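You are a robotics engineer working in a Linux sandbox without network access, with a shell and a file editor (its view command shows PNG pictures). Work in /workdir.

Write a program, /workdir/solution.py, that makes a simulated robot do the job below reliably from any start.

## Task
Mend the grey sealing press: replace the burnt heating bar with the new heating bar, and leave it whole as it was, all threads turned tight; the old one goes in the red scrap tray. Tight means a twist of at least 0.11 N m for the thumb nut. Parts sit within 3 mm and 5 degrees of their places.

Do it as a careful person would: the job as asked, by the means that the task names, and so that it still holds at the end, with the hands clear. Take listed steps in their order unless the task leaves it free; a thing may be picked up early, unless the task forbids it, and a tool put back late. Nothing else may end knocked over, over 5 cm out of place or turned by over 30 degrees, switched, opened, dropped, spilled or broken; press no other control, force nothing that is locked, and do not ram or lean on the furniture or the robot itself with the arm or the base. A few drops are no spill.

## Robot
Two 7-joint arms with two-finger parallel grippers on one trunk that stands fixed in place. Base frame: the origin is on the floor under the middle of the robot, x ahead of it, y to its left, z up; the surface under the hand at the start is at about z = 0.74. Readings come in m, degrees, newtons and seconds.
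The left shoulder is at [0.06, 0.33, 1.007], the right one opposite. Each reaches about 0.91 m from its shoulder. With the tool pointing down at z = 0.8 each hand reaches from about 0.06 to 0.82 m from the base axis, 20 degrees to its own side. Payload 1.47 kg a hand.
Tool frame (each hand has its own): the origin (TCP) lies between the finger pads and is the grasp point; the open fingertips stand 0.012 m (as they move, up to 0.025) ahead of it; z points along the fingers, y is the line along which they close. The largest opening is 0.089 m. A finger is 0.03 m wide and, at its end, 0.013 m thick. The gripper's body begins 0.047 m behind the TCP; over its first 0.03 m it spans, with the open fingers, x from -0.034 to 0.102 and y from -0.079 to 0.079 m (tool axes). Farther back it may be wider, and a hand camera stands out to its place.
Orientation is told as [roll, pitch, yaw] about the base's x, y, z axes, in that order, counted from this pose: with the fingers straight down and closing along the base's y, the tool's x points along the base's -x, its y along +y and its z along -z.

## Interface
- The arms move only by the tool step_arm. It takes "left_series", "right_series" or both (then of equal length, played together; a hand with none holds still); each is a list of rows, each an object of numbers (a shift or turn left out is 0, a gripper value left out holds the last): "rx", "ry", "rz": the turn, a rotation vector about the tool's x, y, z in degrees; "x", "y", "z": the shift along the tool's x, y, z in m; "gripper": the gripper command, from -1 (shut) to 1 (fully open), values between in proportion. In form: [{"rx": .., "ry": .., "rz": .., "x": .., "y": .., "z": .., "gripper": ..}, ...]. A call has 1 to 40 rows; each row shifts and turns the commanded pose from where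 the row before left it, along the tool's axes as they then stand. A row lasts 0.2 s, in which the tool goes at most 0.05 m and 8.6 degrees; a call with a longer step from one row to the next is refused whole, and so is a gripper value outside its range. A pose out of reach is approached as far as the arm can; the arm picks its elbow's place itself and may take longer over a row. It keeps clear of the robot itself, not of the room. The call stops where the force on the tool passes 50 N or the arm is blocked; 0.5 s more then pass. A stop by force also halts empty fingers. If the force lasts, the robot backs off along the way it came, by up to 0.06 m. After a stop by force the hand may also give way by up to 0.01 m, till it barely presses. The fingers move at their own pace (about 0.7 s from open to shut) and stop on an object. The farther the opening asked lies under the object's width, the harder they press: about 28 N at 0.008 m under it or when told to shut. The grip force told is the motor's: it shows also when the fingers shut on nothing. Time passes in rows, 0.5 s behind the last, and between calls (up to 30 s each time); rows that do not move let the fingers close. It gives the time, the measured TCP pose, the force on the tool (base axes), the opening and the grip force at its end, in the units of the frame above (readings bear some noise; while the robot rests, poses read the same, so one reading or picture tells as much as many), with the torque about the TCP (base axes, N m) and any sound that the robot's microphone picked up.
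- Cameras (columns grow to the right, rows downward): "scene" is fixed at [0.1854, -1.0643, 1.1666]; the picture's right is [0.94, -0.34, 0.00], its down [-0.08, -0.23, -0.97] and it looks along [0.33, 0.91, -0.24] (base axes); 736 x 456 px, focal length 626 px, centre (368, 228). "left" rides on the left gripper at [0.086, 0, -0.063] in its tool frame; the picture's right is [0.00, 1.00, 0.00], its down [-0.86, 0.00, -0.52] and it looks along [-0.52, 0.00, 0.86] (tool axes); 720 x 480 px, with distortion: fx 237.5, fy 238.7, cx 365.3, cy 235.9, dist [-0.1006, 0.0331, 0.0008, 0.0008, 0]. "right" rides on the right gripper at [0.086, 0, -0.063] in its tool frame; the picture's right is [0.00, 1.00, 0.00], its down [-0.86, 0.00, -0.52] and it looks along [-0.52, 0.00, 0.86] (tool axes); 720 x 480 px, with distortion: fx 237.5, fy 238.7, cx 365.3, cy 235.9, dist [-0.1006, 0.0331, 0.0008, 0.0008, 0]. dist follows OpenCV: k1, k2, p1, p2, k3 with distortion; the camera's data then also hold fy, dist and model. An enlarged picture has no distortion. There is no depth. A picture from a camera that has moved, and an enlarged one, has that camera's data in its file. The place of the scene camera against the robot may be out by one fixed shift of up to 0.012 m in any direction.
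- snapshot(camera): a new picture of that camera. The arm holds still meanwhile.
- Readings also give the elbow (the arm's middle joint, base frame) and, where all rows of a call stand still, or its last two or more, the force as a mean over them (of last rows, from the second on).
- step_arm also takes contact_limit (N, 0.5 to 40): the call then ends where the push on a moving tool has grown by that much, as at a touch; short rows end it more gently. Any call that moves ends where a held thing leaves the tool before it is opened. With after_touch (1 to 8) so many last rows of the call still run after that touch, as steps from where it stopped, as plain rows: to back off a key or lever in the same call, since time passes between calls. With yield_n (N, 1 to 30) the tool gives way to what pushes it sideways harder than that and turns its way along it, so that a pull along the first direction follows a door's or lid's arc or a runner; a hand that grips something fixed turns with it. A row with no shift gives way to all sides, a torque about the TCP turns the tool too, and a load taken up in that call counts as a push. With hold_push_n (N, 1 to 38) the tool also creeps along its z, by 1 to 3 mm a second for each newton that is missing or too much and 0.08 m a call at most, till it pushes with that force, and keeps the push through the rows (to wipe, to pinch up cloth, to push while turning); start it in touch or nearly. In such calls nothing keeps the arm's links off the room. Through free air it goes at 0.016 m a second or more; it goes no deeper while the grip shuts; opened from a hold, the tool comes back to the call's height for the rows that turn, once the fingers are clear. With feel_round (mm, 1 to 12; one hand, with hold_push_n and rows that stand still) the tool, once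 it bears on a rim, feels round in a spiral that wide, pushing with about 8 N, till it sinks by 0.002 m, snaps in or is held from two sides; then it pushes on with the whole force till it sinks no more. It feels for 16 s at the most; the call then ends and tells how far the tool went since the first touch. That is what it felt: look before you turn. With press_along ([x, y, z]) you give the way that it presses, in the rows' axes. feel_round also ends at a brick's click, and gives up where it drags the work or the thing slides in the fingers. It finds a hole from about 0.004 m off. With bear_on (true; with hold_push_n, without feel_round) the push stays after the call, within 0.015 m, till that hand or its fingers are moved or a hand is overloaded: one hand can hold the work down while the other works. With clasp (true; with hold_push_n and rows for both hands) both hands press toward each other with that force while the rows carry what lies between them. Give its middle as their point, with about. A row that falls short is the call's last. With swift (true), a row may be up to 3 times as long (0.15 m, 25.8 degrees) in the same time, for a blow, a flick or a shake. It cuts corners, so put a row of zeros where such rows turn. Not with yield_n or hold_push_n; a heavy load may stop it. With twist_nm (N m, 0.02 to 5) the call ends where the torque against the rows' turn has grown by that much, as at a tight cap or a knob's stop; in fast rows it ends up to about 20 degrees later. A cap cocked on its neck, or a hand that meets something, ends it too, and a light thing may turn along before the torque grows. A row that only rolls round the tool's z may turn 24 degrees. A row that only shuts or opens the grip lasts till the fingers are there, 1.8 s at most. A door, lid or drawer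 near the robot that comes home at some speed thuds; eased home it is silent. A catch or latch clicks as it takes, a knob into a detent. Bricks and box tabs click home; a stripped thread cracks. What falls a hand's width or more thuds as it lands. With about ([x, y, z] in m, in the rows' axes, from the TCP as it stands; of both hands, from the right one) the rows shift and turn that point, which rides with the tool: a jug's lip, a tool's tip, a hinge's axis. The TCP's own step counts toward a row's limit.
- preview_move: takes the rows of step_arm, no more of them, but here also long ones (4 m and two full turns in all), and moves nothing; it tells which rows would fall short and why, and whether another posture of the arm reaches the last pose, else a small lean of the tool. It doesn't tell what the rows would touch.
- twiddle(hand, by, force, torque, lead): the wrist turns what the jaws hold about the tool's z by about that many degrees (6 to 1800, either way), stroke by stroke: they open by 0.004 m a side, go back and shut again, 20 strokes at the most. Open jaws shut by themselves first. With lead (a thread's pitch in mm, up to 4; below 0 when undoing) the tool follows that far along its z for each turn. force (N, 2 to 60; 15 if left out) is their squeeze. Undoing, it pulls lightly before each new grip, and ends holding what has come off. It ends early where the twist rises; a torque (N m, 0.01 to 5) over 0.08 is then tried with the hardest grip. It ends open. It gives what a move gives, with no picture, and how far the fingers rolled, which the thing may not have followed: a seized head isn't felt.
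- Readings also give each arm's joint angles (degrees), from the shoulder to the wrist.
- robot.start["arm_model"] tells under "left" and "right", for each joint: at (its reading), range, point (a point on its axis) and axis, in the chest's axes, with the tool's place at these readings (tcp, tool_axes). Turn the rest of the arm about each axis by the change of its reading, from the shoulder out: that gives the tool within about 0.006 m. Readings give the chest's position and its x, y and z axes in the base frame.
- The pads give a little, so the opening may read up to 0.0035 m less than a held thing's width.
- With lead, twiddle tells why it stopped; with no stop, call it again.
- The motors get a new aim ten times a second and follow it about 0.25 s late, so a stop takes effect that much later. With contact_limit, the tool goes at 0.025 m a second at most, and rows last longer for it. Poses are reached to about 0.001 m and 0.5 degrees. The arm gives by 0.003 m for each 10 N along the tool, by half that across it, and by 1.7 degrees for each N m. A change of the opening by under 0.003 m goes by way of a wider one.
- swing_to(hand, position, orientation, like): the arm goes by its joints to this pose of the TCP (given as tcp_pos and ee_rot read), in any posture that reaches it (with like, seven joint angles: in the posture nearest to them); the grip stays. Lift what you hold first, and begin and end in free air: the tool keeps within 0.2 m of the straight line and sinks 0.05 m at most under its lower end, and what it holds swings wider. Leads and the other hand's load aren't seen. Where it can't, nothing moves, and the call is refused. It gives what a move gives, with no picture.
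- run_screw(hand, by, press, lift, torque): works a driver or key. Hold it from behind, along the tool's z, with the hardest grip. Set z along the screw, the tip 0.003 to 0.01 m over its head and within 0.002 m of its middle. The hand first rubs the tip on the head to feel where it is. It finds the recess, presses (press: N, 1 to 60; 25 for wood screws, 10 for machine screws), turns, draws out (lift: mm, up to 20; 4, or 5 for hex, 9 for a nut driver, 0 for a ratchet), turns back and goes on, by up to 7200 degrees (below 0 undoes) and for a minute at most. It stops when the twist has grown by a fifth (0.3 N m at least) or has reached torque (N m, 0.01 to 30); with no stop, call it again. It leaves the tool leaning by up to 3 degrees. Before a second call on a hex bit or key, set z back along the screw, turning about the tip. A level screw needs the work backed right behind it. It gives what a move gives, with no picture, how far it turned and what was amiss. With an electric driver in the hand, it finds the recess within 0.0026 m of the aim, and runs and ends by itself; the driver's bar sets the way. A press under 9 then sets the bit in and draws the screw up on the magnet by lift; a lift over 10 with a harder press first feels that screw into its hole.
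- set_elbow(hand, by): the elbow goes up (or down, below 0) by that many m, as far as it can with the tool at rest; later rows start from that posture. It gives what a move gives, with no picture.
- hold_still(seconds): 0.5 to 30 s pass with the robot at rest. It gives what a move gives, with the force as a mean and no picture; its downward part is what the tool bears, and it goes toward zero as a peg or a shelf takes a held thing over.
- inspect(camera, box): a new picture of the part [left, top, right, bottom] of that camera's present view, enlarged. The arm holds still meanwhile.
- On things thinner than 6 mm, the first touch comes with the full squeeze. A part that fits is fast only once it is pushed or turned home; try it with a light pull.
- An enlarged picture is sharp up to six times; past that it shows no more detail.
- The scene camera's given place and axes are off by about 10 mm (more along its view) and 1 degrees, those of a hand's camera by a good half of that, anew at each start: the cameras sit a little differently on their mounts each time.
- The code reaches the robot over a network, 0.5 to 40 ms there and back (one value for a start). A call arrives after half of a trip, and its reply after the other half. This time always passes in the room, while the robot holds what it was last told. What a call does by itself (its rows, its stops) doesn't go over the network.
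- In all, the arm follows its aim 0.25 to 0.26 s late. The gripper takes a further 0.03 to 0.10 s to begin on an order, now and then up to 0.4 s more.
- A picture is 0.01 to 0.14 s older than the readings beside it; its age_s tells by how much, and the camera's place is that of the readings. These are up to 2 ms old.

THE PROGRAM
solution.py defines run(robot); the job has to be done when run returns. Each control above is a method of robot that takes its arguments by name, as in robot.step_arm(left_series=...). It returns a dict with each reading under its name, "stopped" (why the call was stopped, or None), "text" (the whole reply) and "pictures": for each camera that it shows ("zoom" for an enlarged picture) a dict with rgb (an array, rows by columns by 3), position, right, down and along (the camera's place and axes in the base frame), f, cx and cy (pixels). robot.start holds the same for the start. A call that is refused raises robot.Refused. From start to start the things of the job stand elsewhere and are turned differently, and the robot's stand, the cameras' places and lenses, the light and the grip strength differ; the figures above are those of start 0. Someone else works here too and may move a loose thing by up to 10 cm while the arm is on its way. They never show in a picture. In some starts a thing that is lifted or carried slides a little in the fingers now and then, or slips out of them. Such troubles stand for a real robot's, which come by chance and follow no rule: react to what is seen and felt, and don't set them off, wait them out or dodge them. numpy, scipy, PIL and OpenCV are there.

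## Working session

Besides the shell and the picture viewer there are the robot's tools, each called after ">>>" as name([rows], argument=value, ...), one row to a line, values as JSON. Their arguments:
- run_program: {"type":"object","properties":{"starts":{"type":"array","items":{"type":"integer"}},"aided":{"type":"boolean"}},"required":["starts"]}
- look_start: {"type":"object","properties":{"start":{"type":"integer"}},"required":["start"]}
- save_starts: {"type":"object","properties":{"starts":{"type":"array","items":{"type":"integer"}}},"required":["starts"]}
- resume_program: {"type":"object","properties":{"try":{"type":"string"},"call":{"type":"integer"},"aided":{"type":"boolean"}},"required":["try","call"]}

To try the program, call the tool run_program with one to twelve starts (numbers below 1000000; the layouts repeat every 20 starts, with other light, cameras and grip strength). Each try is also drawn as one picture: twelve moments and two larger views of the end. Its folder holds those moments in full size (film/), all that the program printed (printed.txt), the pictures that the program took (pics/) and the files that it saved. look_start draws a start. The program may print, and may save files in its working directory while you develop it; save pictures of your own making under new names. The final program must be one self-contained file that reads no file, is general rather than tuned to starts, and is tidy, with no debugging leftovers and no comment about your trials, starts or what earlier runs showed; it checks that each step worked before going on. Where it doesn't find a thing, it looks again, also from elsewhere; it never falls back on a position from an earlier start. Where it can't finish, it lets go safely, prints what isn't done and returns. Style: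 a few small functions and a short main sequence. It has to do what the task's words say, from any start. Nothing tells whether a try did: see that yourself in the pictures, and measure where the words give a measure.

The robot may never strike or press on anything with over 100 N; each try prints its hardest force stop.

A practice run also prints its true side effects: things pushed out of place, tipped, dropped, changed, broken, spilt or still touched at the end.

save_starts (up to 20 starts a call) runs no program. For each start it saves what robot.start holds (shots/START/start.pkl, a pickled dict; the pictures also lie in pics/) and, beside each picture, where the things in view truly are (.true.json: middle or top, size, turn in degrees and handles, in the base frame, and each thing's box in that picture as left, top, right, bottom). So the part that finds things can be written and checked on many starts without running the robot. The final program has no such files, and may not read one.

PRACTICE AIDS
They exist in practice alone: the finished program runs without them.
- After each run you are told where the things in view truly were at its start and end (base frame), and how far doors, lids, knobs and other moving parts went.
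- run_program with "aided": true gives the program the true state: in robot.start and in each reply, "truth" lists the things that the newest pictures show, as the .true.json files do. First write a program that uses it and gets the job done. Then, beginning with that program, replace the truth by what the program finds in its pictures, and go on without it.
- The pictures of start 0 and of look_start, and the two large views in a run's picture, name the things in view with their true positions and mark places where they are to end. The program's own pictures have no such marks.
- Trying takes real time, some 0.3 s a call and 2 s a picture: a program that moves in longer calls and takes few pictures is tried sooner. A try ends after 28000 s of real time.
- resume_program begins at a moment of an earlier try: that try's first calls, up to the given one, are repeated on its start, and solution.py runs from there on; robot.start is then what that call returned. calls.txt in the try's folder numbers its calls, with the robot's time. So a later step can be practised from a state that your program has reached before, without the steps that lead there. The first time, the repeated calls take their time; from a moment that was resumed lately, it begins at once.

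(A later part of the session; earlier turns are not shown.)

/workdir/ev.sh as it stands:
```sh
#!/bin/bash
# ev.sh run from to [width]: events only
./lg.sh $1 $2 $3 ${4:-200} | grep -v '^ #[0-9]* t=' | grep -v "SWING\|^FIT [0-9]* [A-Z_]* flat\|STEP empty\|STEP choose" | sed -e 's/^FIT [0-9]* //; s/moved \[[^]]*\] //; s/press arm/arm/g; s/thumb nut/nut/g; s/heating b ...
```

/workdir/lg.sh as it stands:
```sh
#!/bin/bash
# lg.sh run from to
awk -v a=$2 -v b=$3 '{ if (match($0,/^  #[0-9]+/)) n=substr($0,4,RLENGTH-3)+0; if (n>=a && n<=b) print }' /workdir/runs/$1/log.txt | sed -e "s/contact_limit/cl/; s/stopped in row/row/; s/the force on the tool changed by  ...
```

View /workdir/runs/028_start206/film.png

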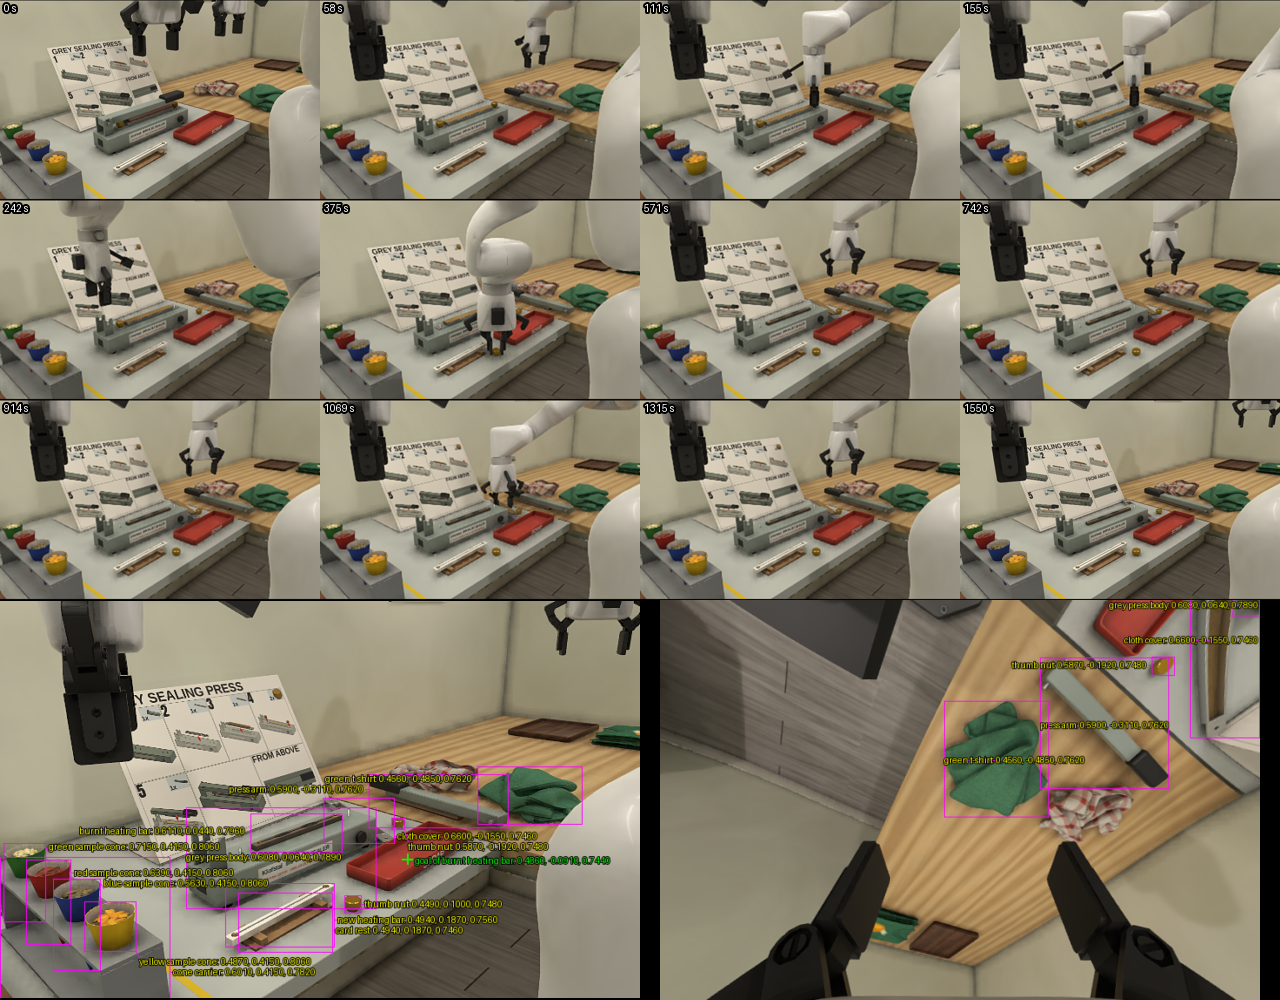

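```bash
cd /workdir; grep "#1135 " runs/028_start206/log.txt; grep -h "out of reach" runs/02[348]*/log.txt | grep -v PRINT | cut -c1-330 | head; grep -B9 "^PEER" runs/02[48]*/log.txt | grep "HOME\|PEER" | sed -e 's/runs\///; s/\/log.txt//; s/  */ /g' | awk '/HOME/{s=s" "$2":"$3} /PEER/{print $0 " <<" s; s=""}' | cut -c1-250
```

```text
  #1135 t=1543.1 r 2  p=[0.4291 0.2698 0.9299] r=[  0.2   0.4 -88.8] F=[-0.7  0.3  0. ] Tz=0.0 w=0.089 q=[55.3 65.4 15.7]  ['right hand out of reach, approached as far as the arm can: row 1 (row 1: the arm is stretched; short by 0.024 m and 0.0 degrees)']
  #344 t=1039.9 l 33  p=[ 0.4826 -0.2542  0.8308] r=[ 0.  -0.1 -4.1] F=[0.  0.1 0.6] Tz=-0.01 w=0.0348 q=[ 57.2  73.6 -14.9]  ['left hand out of reach, approached as far as the arm can: row 22 (row 22: the arm is stretched; short by 0.014 m and 0.0 degrees)']
  #345 t=1041.3 l 7 {'contact_limit': 14} p=[ 0.4825 -0.2536  0.8394] r=[ 0.  -0.2 -4.1] F=[-0.1  0.8 -0.4] Tz=-0.02 w=0.0348 q=[ 56.5  73.7 -12.5]  ['left hand out of reach, approached as far as the arm can: row 4 (row 4: the arm is stretched; short by 0.004 m and 0.0 degrees)']
  #347 t=1045.2 l 15  p=[ 0.4822 -0.254   0.8295] r=[ 0.  -0.1 -4.1] F=[-0.6 -0.4 -0.3] Tz=-0.04 w=0.0348 q=[55.3 76.4 -7.4]  ['left hand out of reach, approached as far as the arm can: row 3 (row 3: the arm is stretched; short by 0.015 m and 0.0 degrees)']
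  #349 t=1048.2 l 14  p=[ 0.4819 -0.2549  0.8296] r=[-0.1  0.  -4.1] F=[ 0.2 -0.4 -0.4] Tz=0.01 w=0.0348 q=[55.1 74.3 -4.7]  ['left hand out of reach, approached as far as the arm can: row 2 (row 2: the arm is stretched; short by 0.015 m and 0.0 degrees)']
  #350 t=1050.2 l 7 {'contact_limit': 14} p=[ 0.4811 -0.2537  0.8471] r=[-0.1 -0.1 -4.1] F=[ 0.7 -0.3  0.8] Tz=0.02 w=0.0348 q=[54.9 72.1 -3.4]  ['left hand out of reach, approached as far as the arm can: row 7 (row 7: the arm is stretched; short by 0.004 m and 0.0 degrees)']
  #351 t=1051.1 l 14  p=[ 0.4821 -0.2559  0.8279] r=[-0.2 -0.1 -4.1] F=[-0.4  0.3 -0.3] Tz=0.03 w=0.0348 q=[54.5 73.8 -1.1]  ['left hand out of reach, approached as far as the arm can: row 2 (row 2: the arm is stretched; short by 0.014 m and 0.0 degrees)']
  #353 t=1054.2 l 13  p=[ 0.482  -0.2563  0.8302] r=[-0.2 -0.2 -4.1] F=[-0.5  0.1 -0.6] Tz=0.0 w=0.0348 q=[54.4 72.9 -0.8]  ['left hand out of reach, approached as far as the arm can: row 2 (row 2: the arm is stretched; short by 0.019 m and 0.0 degrees)']
  #355 t=1057.4 l 13  p=[ 0.4817 -0.2559  0.8298] r=[-0.2 -0.1 -4.1] F=[0.7 0.  0.1] Tz=-0.01 w=0.0348 q=[54.2 72.1  0. ]  ['left hand out of reach, approached as far as the arm can: row 2 (row 2: the arm is stretched; short by 0.017 m and 0.0 degrees)']
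  #357 t=1060.4 l 13  p=[ 0.481  -0.2575  0.8304] r=[-0.4 -0.2 -4.1] F=[-0.1 -0.1  0.4] Tz=0.03 w=0.0348 q=[54.2 72.4  0.4]  ['left hand out of reach, approached as far as the arm can: row 2 (row 2: the arm is stretched; short by 0.018 m and 0.0 degrees)']
    raise Trouble(f"the {self.side} hand fell short: {stopped or 'out of reach'}")
024_start123:PEER [ 491.6 -312.4 745.7] [ 0. 0.2 154. ] -90 [([0.473, -0.31, 0.763], -25.0, 77)] << ARM/180:0.42 ARM/180:0.41 ARM/-90:0.77 ARM/-90:0.33 ARM/90:0.58 ARM/90:0.32
024_start123:PEER [402.9 14.9 744.3] [ 0. 0.5 -56.2] 90 [([0.409, 0.002, 0.763], 123.0, 90)] << ARM/180:0.37 ARM/180:0.18 ARM/-90:0.55 ARM/-90:0.27 ARM/90:0.78 ARM/90:0.21
024_start127:PEER [463.8 106. 740.2] [ 0. 0. -124.6] 90 [([0.464, 0.106, 0.752], -35.0, 90), ([0.455, 0.073, 0.748], -51.0, 0)] << NUT/180:0.88 NUT/180:0.92 NUT/90:1.00 NUT/90:1.00
024_start127:PEER [458.7 86.1 743.7] [ 0. 0. -158.2] 90 [([0.441, 0.027, 0.748], -113.0, 0), ([0.455, 0.073, 0.748], -51.0, 0)] << NUT/180:0.37 NUT/180:0.38 NUT/90:0.56 NUT/90:0.45
024_start129:PEER [ 703.8 -111.9 792.5] [ 0. 0. -43.4] 180 [([0.599, 0.092, 0.803], -72.0, 0), ([0.704, -0.112, 0.8], -111.0, 180)] << NUT/180:0.99 NUT/180:0.99 NUT/90:0.91 NUT/90:0.90
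024_start129:PEER [ 506. -117.6 778.7] [ 0.3 -49.8 -5.1] None [([0.599, 0.092, 0.803], -72.0, 0), ([0.551, 0.048, 0.752], -96.0, 90)] << NUT/180:0.10 NUT/180:0.13 NUT/90:0.08 NUT/90:0.09
024_start129:PEER [542.1 96.2 742.4] [ 0. -0.8 113.7] 90 [([0.541, 0.099, 0.747], -66.0, 90)] << NEW_BAR/90:0.65 NEW_BAR/90:0.64
024_start129:PEER [543.2 58.1 743.1] [ 0. 0.1 -66.8] 90 [([0.543, 0.059, 0.747], -67.0, 90)] << NEW_BAR/90:0.73 NEW_BAR/90:0.73
024_start129:PEER [562.7 24.9 742.8] [ 0. 0.1 113.3] 90 [([0.562, 0.027, 0.747], -67.0, 90)] << NEW_BAR/90:0.64 NEW_BAR/90:0.64
024_start129:PEER [555.8 40.5 742.8] [ -0. 0.1 -66.9] 90 [([0.555, 0.042, 0.747], -67.0, 90)] << NEW_BAR/90:0.67 NEW_BAR/90:0.67
024_start129:PEER [543.7 63.3 743. ] [ 0. 0.1 113.1] 90 [([0.544, 0.063, 0.747], -67.0, 90)] << NEW_BAR/90:0.65 NEW_BAR/90:0.65
024_start129:PEER [559.8 38.4 742.6] [ -0. 0.5 -66.8] 90 [([0.559, 0.041, 0.747], -67.0, 90)] << NEW_BAR/90:0.62 NEW_BAR/90:0.62
024_start129:PEER [550.1 57.8 742.9] [ 0. 0.2 -67. ] 90 [([0.559, 0.041, 0.747], -67.0, 90)] << NEW_BAR/90:0.69 NEW_BAR/90:0.69
024_start129:PEER [538.5 81.3 742.9] [ -0. 0.1 -66.9] 90 [([0.559, 0.041, 0.747], -67.0, 90)] << NEW_BAR/90:0.75 NEW_BAR/90:0.75
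024_start129:PEER [551.3 57.9 742.7] [ 0. 0.2 -67.1] 90 [([0.559, 0.041, 0.747], -67.0, 90)] << NEW_BAR/90:0.73 NEW_BAR/90:0.73
024_start129:PEER [539.9 81.4 742.6] [ 0. -0.1 -67.1] 90 [([0.559, 0.041, 0.747], -67.0, 90)] << NEW_BAR/90:0.71 NEW_BAR/90:0.71
024_start129:PEER [554.1 55.8 742.9] [ -0. 0.3 -67.1] 90 [([0.559, 0.041, 0.747], -67.0, 90)] << NEW_BAR/90:0.68 NEW_BAR/90:0.68
024_start129:PEER [544.4 75. 742.2] [ 0. -0.1 112.9] 90 [([0.559, 0.041, 0.747], -67.0, 90)] << NEW_BAR/90:0.73 NEW_BAR/90:0.73
024_start129:PEER [544.6 51.8 743.1] [ -0. -0.5 112.9] 90 [([0.544, 0.054, 0.747], -67.0, 90)] << NEW_BAR/90:0.75 NEW_BAR/90:0.75
024_start129:PEER [544.3 79.6 742.7] [ -0. 0. 113.] 90 [([0.545, 0.078, 0.747], -67.0, 90)] << NEW_BAR/90:0.64 NEW_BAR/90:0.64
024_start129:PEER [535. 97.2 742.9] [ -0. -0.1 -67.1] 90 [([0.535, 0.098, 0.747], -67.0, 90)] << NEW_BAR/90:0.64 NEW_BAR/90:0.64
024_start129:PEER [536.1 74.1 741.6] [ 0. -0.1 -67.1] 90 [([0.537, 0.074, 0.747], -67.0, 90)] << NEW_BAR/90:0.78 NEW_BAR/90:0.78
024_start129:PEER [537.6 96.2 742.8] [ 0. -0.1 113.1] 90 [([0.537, 0.098, 0.747], -67.0, 90)] << NEW_BAR/90:0.71 NEW_BAR/90:0.71
024_start129:PEER [537.8 71.7 742.2] [ -0. 0.3 -67.3] 90 [([0.538, 0.072, 0.747], -67.0, 90)] << NEW_BAR/90:0.69 NEW_BAR/90:0.69
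024_start129:PEER [541. 94.2 742.5] [ 0. 0.3 -67. ] 90 [([0.54, 0.096, 0.747], -67.0, 90)] << NEW_BAR/90:0.65 NEW_BAR/90:0.65
024_start129:PEER [543.3 56. 742.8] [ 0. -0.1 112.7] 90 [([0.543, 0.058, 0.747], -67.0, 90)] << NEW_BAR/90:0.74 NEW_BAR/90:0.74
024_start129:PEER [543.3 80.9 742.7] [ 0. -0. 112.8] 90 [([0.544, 0.081, 0.747], -67.0, 90)] << NEW_BAR/90:0.63 NEW_BAR/90:0.63
024_start129:PEER [545.9 41. 743.8] [ 0. -0.9 112.5] 90 [([0.546, 0.043, 0.747], -68.0, 90)] << NEW_BAR/90:0.77 NEW_BAR/90:0.77
024_start129:PEER [550.3 43. 742.7] [ 0. 0.2 -69.6] 90 [([0.55, 0.045, 0.747], -69.0, 90)] << NEW_BAR/90:0.73 NEW_BAR/90:0.73
024_start129:PEER [558.3 31.2 742.5] [ 0. -0. -69.4] 90 [([0.558, 0.033, 0.747], -69.0, 90)] << NEW_BAR/90:0.65 NEW_BAR/90:0.65
024_start129:PEER [540.2 64.3 743.2] [ 0. -0.3 110.6] 90 [([0.54, 0.066, 0.747], -69.0, 90)] << NEW_BAR/90:0.76 NEW_BAR/90:0.76
024_start129:PEER [550.8 47.6 743. ] [ 0. 0. 110.6] 90 [([0.552, 0.046, 0.747], -69.0, 90)] << NEW_BAR/90:0.65 NEW_BAR/90:0.65
024_start129:PEER [563.8 24. 743. ] [ 0. -0.2 110.6] 90 [([0.564, 0.026, 0.747], -69.0, 90)] << NEW_BAR/90:0.60 NEW_BAR/90:0.60
024_start129:PEER [535.1 71.7 743.2] [ 0. -0.7 110.8] 90 [([0.535, 0.074, 0.747], -69.0, 90)] << NEW_BAR/90:0.78 NEW_BAR/90:0.78
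024_start129:PEER [536.8 95.2 743. ] [ 0. -0.3 111. ] 90 [([0.536, 0.097, 0.747], -69.0, 90)] << NEW_BAR/90:0.71 NEW_BAR/90:0.71
024_start129:PEER [538.2 70.6 743.3] [ 0. -0.1 -69.3] 90 [([0.538, 0.071, 0.747], -69.0, 90)] << NEW_BAR/90:0.74 NEW_BAR/90:0.74
028_start205:PEER [450.7 299.6 743.8] [ 0. 0.8 -111.3] 90 [([0.449, 0.296, 0.756], -111.0, 0)] << NEW_BAR/90:0.64 NEW_BAR/90:0.64
028_start206:PEER [477.3 222.1 748.5] [ -0. 0.2 -88.7] 180 [([0.66, -0.155, 0.746], -23.0, 180)] << COVER/180:0.60 COVER/180:0.60 COVER/90:0.57 COVER/90:0.59
028_start218:PEER [575.6 101.8 794.6] [ 0. 0. 45.] 180 [([0.576, 0.102, 0.8], -146.0, 180), ([0.509, -0.212, 0.748], -135.0, 0)] << NUT/180:0.99 NUT/180:0.99 NUT/90:0.91 NUT/90:0.89
028_start218:PEER [498.7 74.4 744.7] [ 0. 0. 137.5] 90 [([0.496, 0.076, 0.752], -133.0, 90), ([0.509, -0.212, 0.748], -135.0, 0)] << NUT/180:0.92 NUT/180:0.92 NUT/90:1.00 NUT/90:1.00
028_start218:PEER [488.3 79.6 746.9] [ 0. 0. 74.9] 180 [([0.489, 0.08, 0.748], -143.0, 0), ([0.509, -0.212, 0.748], -135.0, 0)] << NUT/180:1.00 NUT/180:1.00 NUT/90:0.91 NUT/90:0.90
```

```bash
cd /workdir; ./ev.sh 028_start205 372 500 200 | head -60
```

```text
NEW_BAR loose [461. 317.6 742.7] [0. 0.5 58.4] agree [0.39, 0.41] [([0.449, 0.296, 0.756], -111.0, 0)]
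SEARCH new bar [60, 61] 1.09 90 [450 296 752] 69 | 0.99 90 [452 300 770] 69 | 0.69 90 [472 356 740] 69
STEP peer #379 t=532.4 ['left', 'new bar [448. 302. 752.] [72.]', '[450. 296. 752.] [69.]']
HOME NEW_BAR/90 0.64 [450.6 299.5 743.9] [0. -0.8 68.7] [70, 71, 72]
HOME NEW_BAR/90 0.64 [450.7 299.6 743.8] [0. 0.8 -111.3] [70, 71, 72]
PEER [450.7 299.6 743.8] [0. 0.8 -111.3] 90 [([0.449, 0.296, 0.756], -111.0, 0)]
NEW_BAR loose [449.4 296.5 751.5] [-0.5 0.3 -111.1] agree [1.0, 0.98] [([0.449, 0.296, 0.756], -111.0, 0)]
NEW_BAR loose [449.4 296.3 751.8] [-0.4 0.2 -111.1] agree [0.95, 0.95] [([0.449, 0.296, 0.756], -111.0, 0)]
STEP pick #412 t=559.3 ['left', 'new bar [449.4 296.3 752.] [-111.1]', '[449.4 296.3 779.] [68.9]']
STEP put #420 t=572.3 ['left', '[618.5 91.7 792.] [105.5]']
NEW_BAR hand [619.2 90.4 811.5] [0.1 0.3 -74.7] agree [1.0, 1.0] [([0.619, 0.09, 0.817], -75.0, 0)]
NEW_BAR loose [618.6 91.8 791.5] [-0.4 0.3 -74.6] agree [1.0, 0.95] [([0.619, 0.091, 0.796], -75.0, 0)]
STEP move #438 t=591.3 ['cover [530.3 -53.8 740.] [80.]']
COVER loose [530.8 -53. 739.2] [-0.2 -0.5 80.1] agree [1.0, 1.0] [([0.531, -0.054, 0.746], -100.0, 0)]
COVER loose [530.8 -52.9 739.1] [-0.1 -0.5 80.1] agree [1.0, 1.0] [([0.531, -0.054, 0.746], -100.0, 0)]
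STEP pick #462 t=608.0 ['left', 'cover [530.6 -53. 740.] [80.1]', '[530.6 -53. 767.5] [80.1]']
PRINT the fingers met something on their way down; trying again
STEP move #473 t=624.2 ['cover [530.6 -53. 740.] [80.1]']
COVER loose [524. -52.1 738.5] [-0. 0.1 82.] agree [0.08, 0.0] [([0.509, 0.011, 0.746], -98.0, 0)]
SEARCH cover [107, 108] 0.96 None [510 10 740] 81 | 0.46 None [434 -212 792] 174
COVER loose [508.7 11.6 739.4] [0.1 -0.3 81.9] agree [1.0, 1.0] [([0.509, 0.011, 0.746], -98.0, 0)]
```

```bash
cd /workdir; ./ev.sh 028_start202 470 520 200; echo; ./ev.sh 028_start217 598 640 200; echo;  ./lg.sh 028_start218 236 252 200; ./ev.sh 028_start218 252 440 200
```

```text
NUT loose [441.1 -196.8 739.6] [-0.5 -0.1 -10.] agree [0.89] [([0.621, 0.219, 0.748], -58.0, 0), ([0.441, -0.196, 0.748], -54.0, 0)]
STEP pick #476 t=692.5 ['right', 'nut [441. -196.5 740.] [-10.]', '[441. -196.5 771.5] [-85.]']
PRINT the fingers missed the nut; trying again
STEP move #488 t=714.1 ['nut [441. -196.5 740.] [-10.]']
NUT loose [441.3 -198.9 740.2] [-10.] agree [0.0] [([0.621, 0.219, 0.748], -58.0, 0), ([0.507, -0.195, 0.748], -53.0, 0)]
SEARCH nut [102, 103] 0.97 None [506 -194 740] 0 | 0.37 None [586 -146 800] 0 | 0.15 None [656 -338 795] 0
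NUT loose [507.2 -195.7 740.1] [-0.4 0. -10.] agree [0.92] [([0.621, 0.219, 0.748], -58.0, 0), ([0.507, -0.195, 0.748], -53.0, 0)]
NUT loose [507.4 -195.7 739.5] [-0.4 0.1 -10.] agree [0.92] [([0.621, 0.219, 0.748], -58.0, 0), ([0.507, -0.195, 0.748], -53.0, 0)]
STEP pick #521 t=749.1 ['right', 'nut [507.3 -195.5 740.] [-10.]', '[507.3 -195.5 771.5] [-145.]']

NUT loose [389.8 -58.1 740.] [-0. -0.3 135.] agree [0.86] [([0.39, -0.059, 0.748], -60.0, 0), ([0.631, -0.172, 0.803], -118.0, 0)]
STEP pick #604 t=837.8 ['left', 'nut [389.9 -58.1 740.] [135.]', '[389.9 -58.1 771.5] [75.]']
PRINT the fingers missed the nut; trying again
STEP move #615 t=860.6 ['nut [389.9 -58.1 740.] [135.]']
NUT loose [387.5 -58.4 739.9] [135.] agree [0.0] [([0.337, -0.074, 0.748], -51.0, 0), ([0.631, -0.172, 0.803], -118.0, 0)]
SEARCH nut [115, 116] 0.98 None [340 -74 740] 0 | 0.33 None [614 28 800] 0 | 0.16 None [504 -550 795] 0
NUT loose [337. -73.6 740.4] [0. -0.4 140.] agree [0.84] [([0.337, -0.074, 0.748], -51.0, 0), ([0.631, -0.172, 0.803], -118.0, 0)]

 #236 t=364.6 l 1 g p=[0.6063 0.082 0.8315] r=[-0.2 -0.2 139.4] F=[-0.3 0. 0.] Tz=-0.02 w=0.0308 q=[16.4 33.6 9.9] 
 #237 t=366.5 l 7 p=[0.608 0.0809 0.8314] r=[-0.1 -0.3 9.5] F=[-0.3 -0.1 -0.1] Tz=-0.01 w=0.0308 q=[-2.5 38.4 33.8] 
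 #238 t=367.5 l 1 g p=[0.6071 0.0819 0.8314] r=[0. -0.3 9.6] F=[-0.8 1.8 0.] Tz=-0.01 w=0.022 q=[-2.5 38.3 33.7] 
 #239 t=369.8 l 9 p=[0.6065 0.0821 0.8317] r=[0. 0. 139.4] F=[-1.4 2.5 1.3] Tz=-0.01 w=0.022 q=[16.2 33.7 10.] 
 #240 t=371.3 l 5 p=[0.6065 0.0821 0.8317] r=[0. -0.1 139.5] F=[-0.6 2.4 -9.1] Tz=0.05 w=0.022 q=[16.2 33.6 9.9] 
 #241 t=372.1 l 1 p=[0.6082 0.0813 0.8315] r=[0. 0. 139.5] F=[-2.1 3.3 -0.4] Tz=-0.01 w=0.022 q=[16.3 33.9 9.9] 
 #242 t=373.2 l 1 g p=[0.6076 0.0807 0.8322] r=[-0.1 0.1 139.5] F=[-0.3 -0.1 -0.6] Tz=0.0 w=0.0301 q=[16.3 33.7 9.9] 
 #243 t=375.1 l 7 p=[0.6075 0.0798 0.8316] r=[-0.2 -0.2 9.1] F=[-0.7 -0.2 -1.3] Tz=0.0 w=0.0301 q=[-2.5 38.4 33.9] 
 #244 t=376.1 l 1 g p=[0.6065 0.0808 0.8305] r=[-0.1 -0.1 9.2] F=[-1.8 1.3 0.3] Tz=-0.02 w=0.0227 q=[-2.6 38.4 33.9] 
 #245 t=378.4 l 9 p=[0.6086 0.0804 0.8334] r=[-0.4 0.7 139.9] F=[2.8 -1.9 -1.6] Tz=0.02 w=0.0227 q=[16.5 33.3 9.8] 
 #246 t=379.9 l 5 p=[0.6076 0.0806 0.8354] r=[-0.1 0.1 139.4] F=[0.5 -0.6 -0.2] Tz=0.0 w=0.0227 q=[16.3 33.5 10.] 
 #247 t=380.6 l 1 p=[0.6076 0.0804 0.835] r=[-0.2 0.2 139.4] F=[-0.9 1.4 3.6] Tz=0.02 w=0.0227 q=[16.4 33.5 10.] 
 #248 t=381.6 l 1 g p=[0.607 0.08 0.8318] r=[-0.2 0.2 139.4] F=[-0.8 -0.9 0.4] Tz=-0.05 w=0.0307 q=[16.4 33.7 9.9] 
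 #249 t=383.6 l 7 p=[0.6065 0.0808 0.8317] r=[-0.1 -0.4 9.1] F=[0.1 1.1 0.4] Tz=-0.02 w=0.0307 q=[-2.6 38.2 33.9] 
 #250 t=384.8 l 1 g p=[0.6065 0.0808 0.8317] r=[-0.1 -0.4 9.6] F=[0.7 0. 0.] Tz=-0.02 w=0.0 q=[-2.5 38.1 33.8] 
PRINT the fingers missed the thumb nut; trying again
 #251 t=385.7 l 1 g p=[0.6065 0.0808 0.8316] r=[-0.1 -0.4 9.6] F=[0.3 1.3 -0.6] Tz=-0.02 w=0.0247 q=[-2.5 38.1 33.8] 
 #252 t=387.0 l 4 p=[0.6066 0.0806 0.8997] r=[-0.1 -0.4 9.6] F=[0.3 0.5 0.9] Tz=0.01 w=0.0247 q=[-3.6 33.2 36.2] 
STEP move #254 t=389.1 ['nut [606.3 81.7 795.] [71.4]']
NUT loose [604.2 80.4 794.7] [71.4] agree [0.0] [([0.576, 0.102, 0.8], -146.0, 180), ([0.509, -0.212, 0.748], -135.0, 0)]
SEARCH nut [32, 33] 0.93 None [574 100 795] 0 | 0.74 None [574 100 800] 0 | 0.52 None [332 288 740] 0
NUT loose [576.6 101.7 788.2] [0.3 -0. 70.] agree [0.86] [([0.576, 0.102, 0.8], -146.0, 180), ([0.509, -0.212, 0.748], -135.0, 0)]
SEARCH nut [32, 33] 0.52 None [332 288 740] 0 | 0.45 None [592 50 800] 0 | 0.40 None [498 -156 795] 0
NUT loose [335. 286.8 739.6] [70.] agree [0.16] [([0.576, 0.102, 0.8], -146.0, 180), ([0.509, -0.212, 0.748], -135.0, 0)]
SEARCH nut [32, 33] 0.82 90 [574 102 792] 0 | 0.82 180 [576 102 792] 0 | 0.70 90 [500 -210 770] 0
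STEP peer #279 t=420.0 ['left', 'nut [606.3 81.7 795.] [71.4]', '[574. 102. 792.] [70.]']
HOME NUT/180 0.99 [575.6 101.8 794.6] [-0. 9.6 45.] [38, 39, 40]
HOME NUT/180 0.99 [575.5 101.7 794.6] [0. -10.3 -131.1] [38, 39, 40]
HOME NUT/90 0.91 [577.2 102.5 786.8] [0. -13. 71.4] [38, 39, 40]
HOME NUT/90 0.89 [576.8 103.1 791.] [0. 2.4 -96.8] [38, 39, 40]
PEER [575.6 101.8 794.6] [45.] 180 [([0.576, 0.102, 0.8], -146.0, 180), ([0.509, -0.212, 0.748], -135.0, 0)]
NUT loose [576.6 101.7 788.4] [0. 0.1 45.] agree [0.88] [([0.576, 0.102, 0.8], -146.0, 180), ([0.509, -0.212, 0.748], -135.0, 0)]
STEP pick #294 t=435.0 ['left', 'nut lie 180 [575.6 101.8 794.6] [45.]', '[567.8 99.7 824.7] [0. -20. 15.]']
STEP lay_aside #302 t=449.1 ['left', 'nut lie 180 [575.6 101.8 794.6] [45.]']
PARK [504. 82. 740.] [-5.]
STEP put #302 t=449.1 ['left', '[504. 82. 740.] [-5.]']
STEP peer #308 t=464.6 ['left', 'nut lie 180 [504. 82. 740.] [135.]', '[504. 82. 740.] [135.]']
HOME NUT/180 0.92 [494.3 78.7 748.4] [0. -40.1 127.8] [43, 44, 45]
HOME NUT/180 0.92 [494.3 78.7 748.4] [0. 40.1 -52.2] [43, 44, 45]
HOME NUT/90 1.00 [494.6 77.6 742.4] [0. -21.3 138.5] [43, 44, 45]
HOME NUT/90 1.00 [498.7 74.4 744.7] [0. 2.8 137.5] [43, 44, 45]
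PEER [498.7 74.4 744.7] [137.5] 90 [([0.496, 0.076, 0.752], -133.0, 90), ([0.509, -0.212, 0.748], -135.0, 0)]
NUT loose [498.3 74.1 742.4] [-0.3 0.1 137.5] agree [0.56] [([0.496, 0.076, 0.752], -133.0, 90), ([0.509, -0.212, 0.748], -135.0, 0)]
STEP pick #325 t=485.7 ['left', 'nut lie 90 [498.7 74.4 744.7] [137.5]', '[501.7 71.7 775.8] [0. -10. 137.5]']
STEP lay_aside #333 t=500.6 ['left', 'nut lie 90 [498.7 74.4 744.7] [137.5]']
PARK [494. 80. 740.] [140.]
STEP put #333 t=500.6 ['left', '[494. 80. 740.] [140.]']
STEP peer #339 t=512.8 ['left', 'nut lie 90 [494. 80. 740.] [180.]', '[494. 80. 740.] [180.]']
HOME NUT/180 1.00 [488.9 79.9 747.2] [0. -4.7 -133.8] [48, 49, 50]
HOME NUT/180 1.00 [488.3 79.6 746.9] [0. 9.9 74.9] [48, 49, 50]
HOME NUT/90 0.91 [490.8 81.2 740.1] [0. 0.8 -145.2] [48, 49, 50]
HOME NUT/90 0.90 [488.5 80.7 743.4] [-0. 1. -74.2] [48, 49, 50]
PEER [488.3 79.6 746.9] [74.9] 180 [([0.489, 0.08, 0.748], -143.0, 0), ([0.509, -0.212, 0.748], -135.0, 0)]
NUT loose [488.6 79.6 741.3] [0.3 -0.3 74.9] agree [0.89] [([0.489, 0.08, 0.748], -143.0, 0), ([0.509, -0.212, 0.748], -135.0, 0)]
STEP pick #354 t=528.5 ['left', 'nut [488.8 79.8 740.] [74.9]', '[488.8 79.8 771.5] [74.9]']
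STEP put #364 t=543.4 ['left', '[388. 90. 740.] [65.]']
NUT loose [387.3 90. 740.7] [0.2 -0.4 75.] agree [0.88] [([0.387, 0.09, 0.748], -144.0, 0), ([0.509, -0.212, 0.748], -135.0, 0)]
STEP move #376 t=557.4 ['cover [569.5 -28.1 792.] [71.4]']
COVER loose [570.1 -28.3 791.8] [-0.5 0.1 70.8] agree [1.0, 1.0] [([0.57, -0.028, 0.798], -109.0, 0)]
STEP pick #386 t=568.5 ['right', 'cover [570. -28.2 792.] [70.8]', '[570. -28.2 819.5] [-109.2]']
STEP put #395 t=586.7 ['right', '[468. 74. 740.] [85.]']
PRINT the cover slipped out of the right hand; trying again
STEP move #400 t=592.8 ['cover [529.1 11.5 846.6] [0.1 0.1 76.2]']
COVER loose [524.7 13. 846.8] [-0.8 3.3 79.] agree [0.08, 0.26] [([0.492, -0.001, 0.746], -116.0, 0)]
SEARCH cover [63, 64] 0.98 None [492 0 740] 63 | 0.44 None [768 -316 792] 89
COVER loose [492.3 -1.2 739.6] [-0.4 -0.1 64.5] agree [1.0, 1.0] [([0.492, -0.001, 0.746], -116.0, 0)]
STEP rake #424 t=620.1 ['cover [492. -1.3 740.] [64.5]']
COVER loose [493.6 118.9 740.4] [68.4] agree [0.02, 0.0] [([0.497, 0.057, 0.746], -116.0, 0)]
```

```bash
cd /workdir; ./ev.sh 028_start218 440 520 160; echo ...; ./ev.sh 028_start218 825 880 180; echo; ./ev.sh 028_start209 362 440 170; echo;  ./ev.sh 028_start216 598 660 170
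```

```text
SEARCH cover [73, 74] 0.97 None [496 56 740] 63 | 0.43 None [430 274 792] 0
COVER loose [497.6 57.3 739.6] [-0.4 -0.1 64.5] agree [1.0, 1.0] [([0.497, 0.057, 0.746], -116.0, 0)]
STEP rake #456 t=680.3 ['cover [497.4 57.3 740.] [64.5]']
COVER loose [480.7 87.9 742.2] [-0. -0.6 61.3] agree [0.0, 0.01] [([0.494, 0.071, 0.746], -115.0, 0)]
SEARCH cover [83, 84] 0.99 None [494 70 740] 63 | 0.42 None [430 276 792] 0
COVER loose [494.4 70.9 739.7] [-0.6 0. 64.5] agree [1.0, 1.0] [([0.494, 0.071, 0.746], -115.0, 0)]
STEP pick #490 t=739.5 ['left', 'cover [494.3 70.9 740.] [64.5]', '[494.3 70.9 767.5] [64.5]']
STEP put #498 t=753.0 ['left', '[468. 74. 740.] [85.]']
COVER loose [467.9 73.9 739.4] [-0.3 -0.1 84.8] agree [1.0, 1.0] [([0.468, 0.074, 0.746], -95.0, 0)]
STEP move #512 t=768.4 ['burnt bar [569.5 -28.1 792.] [71.4]']
OLD_BAR loose [570.4 -28.2 791.7] [-0.3 -0. 70.9] agree [1.0, 1.0] [([0.57, -0.028, 0.796], -109.0, 0)]
...
NUT loose [387. 89.9 741.1] [0.2 -0.4 75.] agree [0.86] [([0.387, 0.09, 0.748], -144.0, 0), ([0.531, -0.138, 0.803], -158.0, 0)]
STEP pick #838 t=1217.2 ['left', 'nut [387.2 90. 740.] [75.]', '[387.2 90. 771.5] [75.]']
PRINT the fingers missed the nut; trying again
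STEP move #849 t=1233.5 ['nut [387.2 90. 740.] [75.]']
NUT loose [384.5 87.4 740.] [75.] agree [0.0] [([0.446, 0.073, 0.748], -144.0, 0), ([0.531, -0.138, 0.803], -158.0, 0)]
SEARCH nut [168, 169] 0.97 None [442 74 740] 0 | 0.36 None [592 52 800] 0 | 0.11 None [508 -550 795] 0
NUT loose [446. 73. 739.8] [0.4 -0.2 70.] agree [0.91] [([0.446, 0.073, 0.748], -144.0, 0), ([0.531, -0.138, 0.803], -158.0, 0)]

STEP put #371 t=505.9 ['left', '[635.4 -17.4 792.] [108.4]']
PRINT the new bar slipped out of the left hand; trying again
STEP move #376 t=512.0 ['new bar [515.3 145.5 861.5] [-0.2 0. 103.4]']
NEW_BAR loose [516.6 144.8 862.2] [-0.1 1. 107.8] agree [0.36, 0.11] [([0.477, 0.184, 0.756], -78.0, 0)]
SEARCH new bar [72, 73] 0.40 None [478 186 752] 102 | 0.16 None [478 162 740] 92 | 0.10 None [504 90 792] 117
NEW_BAR loose [477. 184.2 751.5] [0.4 -0. 101.9] agree [1.0, 0.94] [([0.477, 0.184, 0.756], -78.0, 0)]
NEW_BAR loose [477.1 184.3 751.5] [0.5 -0. 101.9] agree [1.0, 0.95] [([0.477, 0.184, 0.756], -78.0, 0)]
STEP pick #416 t=556.1 ['right', 'new bar [477. 184.5 752.] [101.9]', '[477. 184.5 779.] [-78.1]']
STEP put #424 t=569.4 ['right', '[635.4 -17.2 792.] [108.3]']
NEW_BAR hand [636. -17.6 811.2] [-0. 0.1 108.3] agree [1.0, 0.97] [([0.636, -0.017, 0.816], -72.0, 0)]
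NEW_BAR loose [635.3 -16.9 791.6] [0.5 -0. 108.4] agree [1.0, 1.0] [([0.635, -0.017, 0.796], -72.0, 0)]
STEP move #443 t=589.8 ['cover [553.7 -110.5 740.] [85.1]']

STEP put #606 t=811.0 ['left', '[526.4 10.9 800.] [107.7]']
PRINT the nut slipped out of the left hand; trying again
STEP move #611 t=818.3 ['nut [499.5 29.7 853.8] [-0.3 0.2 171.]']
NUT loose [504.7 32. 855.9] [-0.2 0.2 171.] agree [0.06] [([0.501, 0.108, 0.748], 25.0, 0), ([0.596, -0.211, 0.803], -120.0, 0)]
SEARCH nut [115, 116] 0.66 None [498 110 740] 0 | 0.46 None [534 -18 800] 0 | 0.16 None [624 -434 795] 0
NUT loose [500.8 107.6 740.2] [-0.4 -0.2 170.] agree [0.86] [([0.501, 0.108, 0.748], 25.0, 0), ([0.596, -0.211, 0.803], -120.0, 0)]
NUT loose [500.9 107.7 739.9] [-0.4 -0.3 170.] agree [0.84] [([0.501, 0.108, 0.748], 25.0, 0), ([0.596, -0.211, 0.803], -120.0, 0)]
STEP rake #644 t=853.2 ['nut [500.9 107.6 740.] [170.]']
NUT loose [507.6 119.4 740.5] [-0.4 -0.3 170.] agree [0.86] [([0.508, 0.12, 0.748], 25.0, 0), ([0.596, -0.211, 0.803], -120.0, 0)]
```

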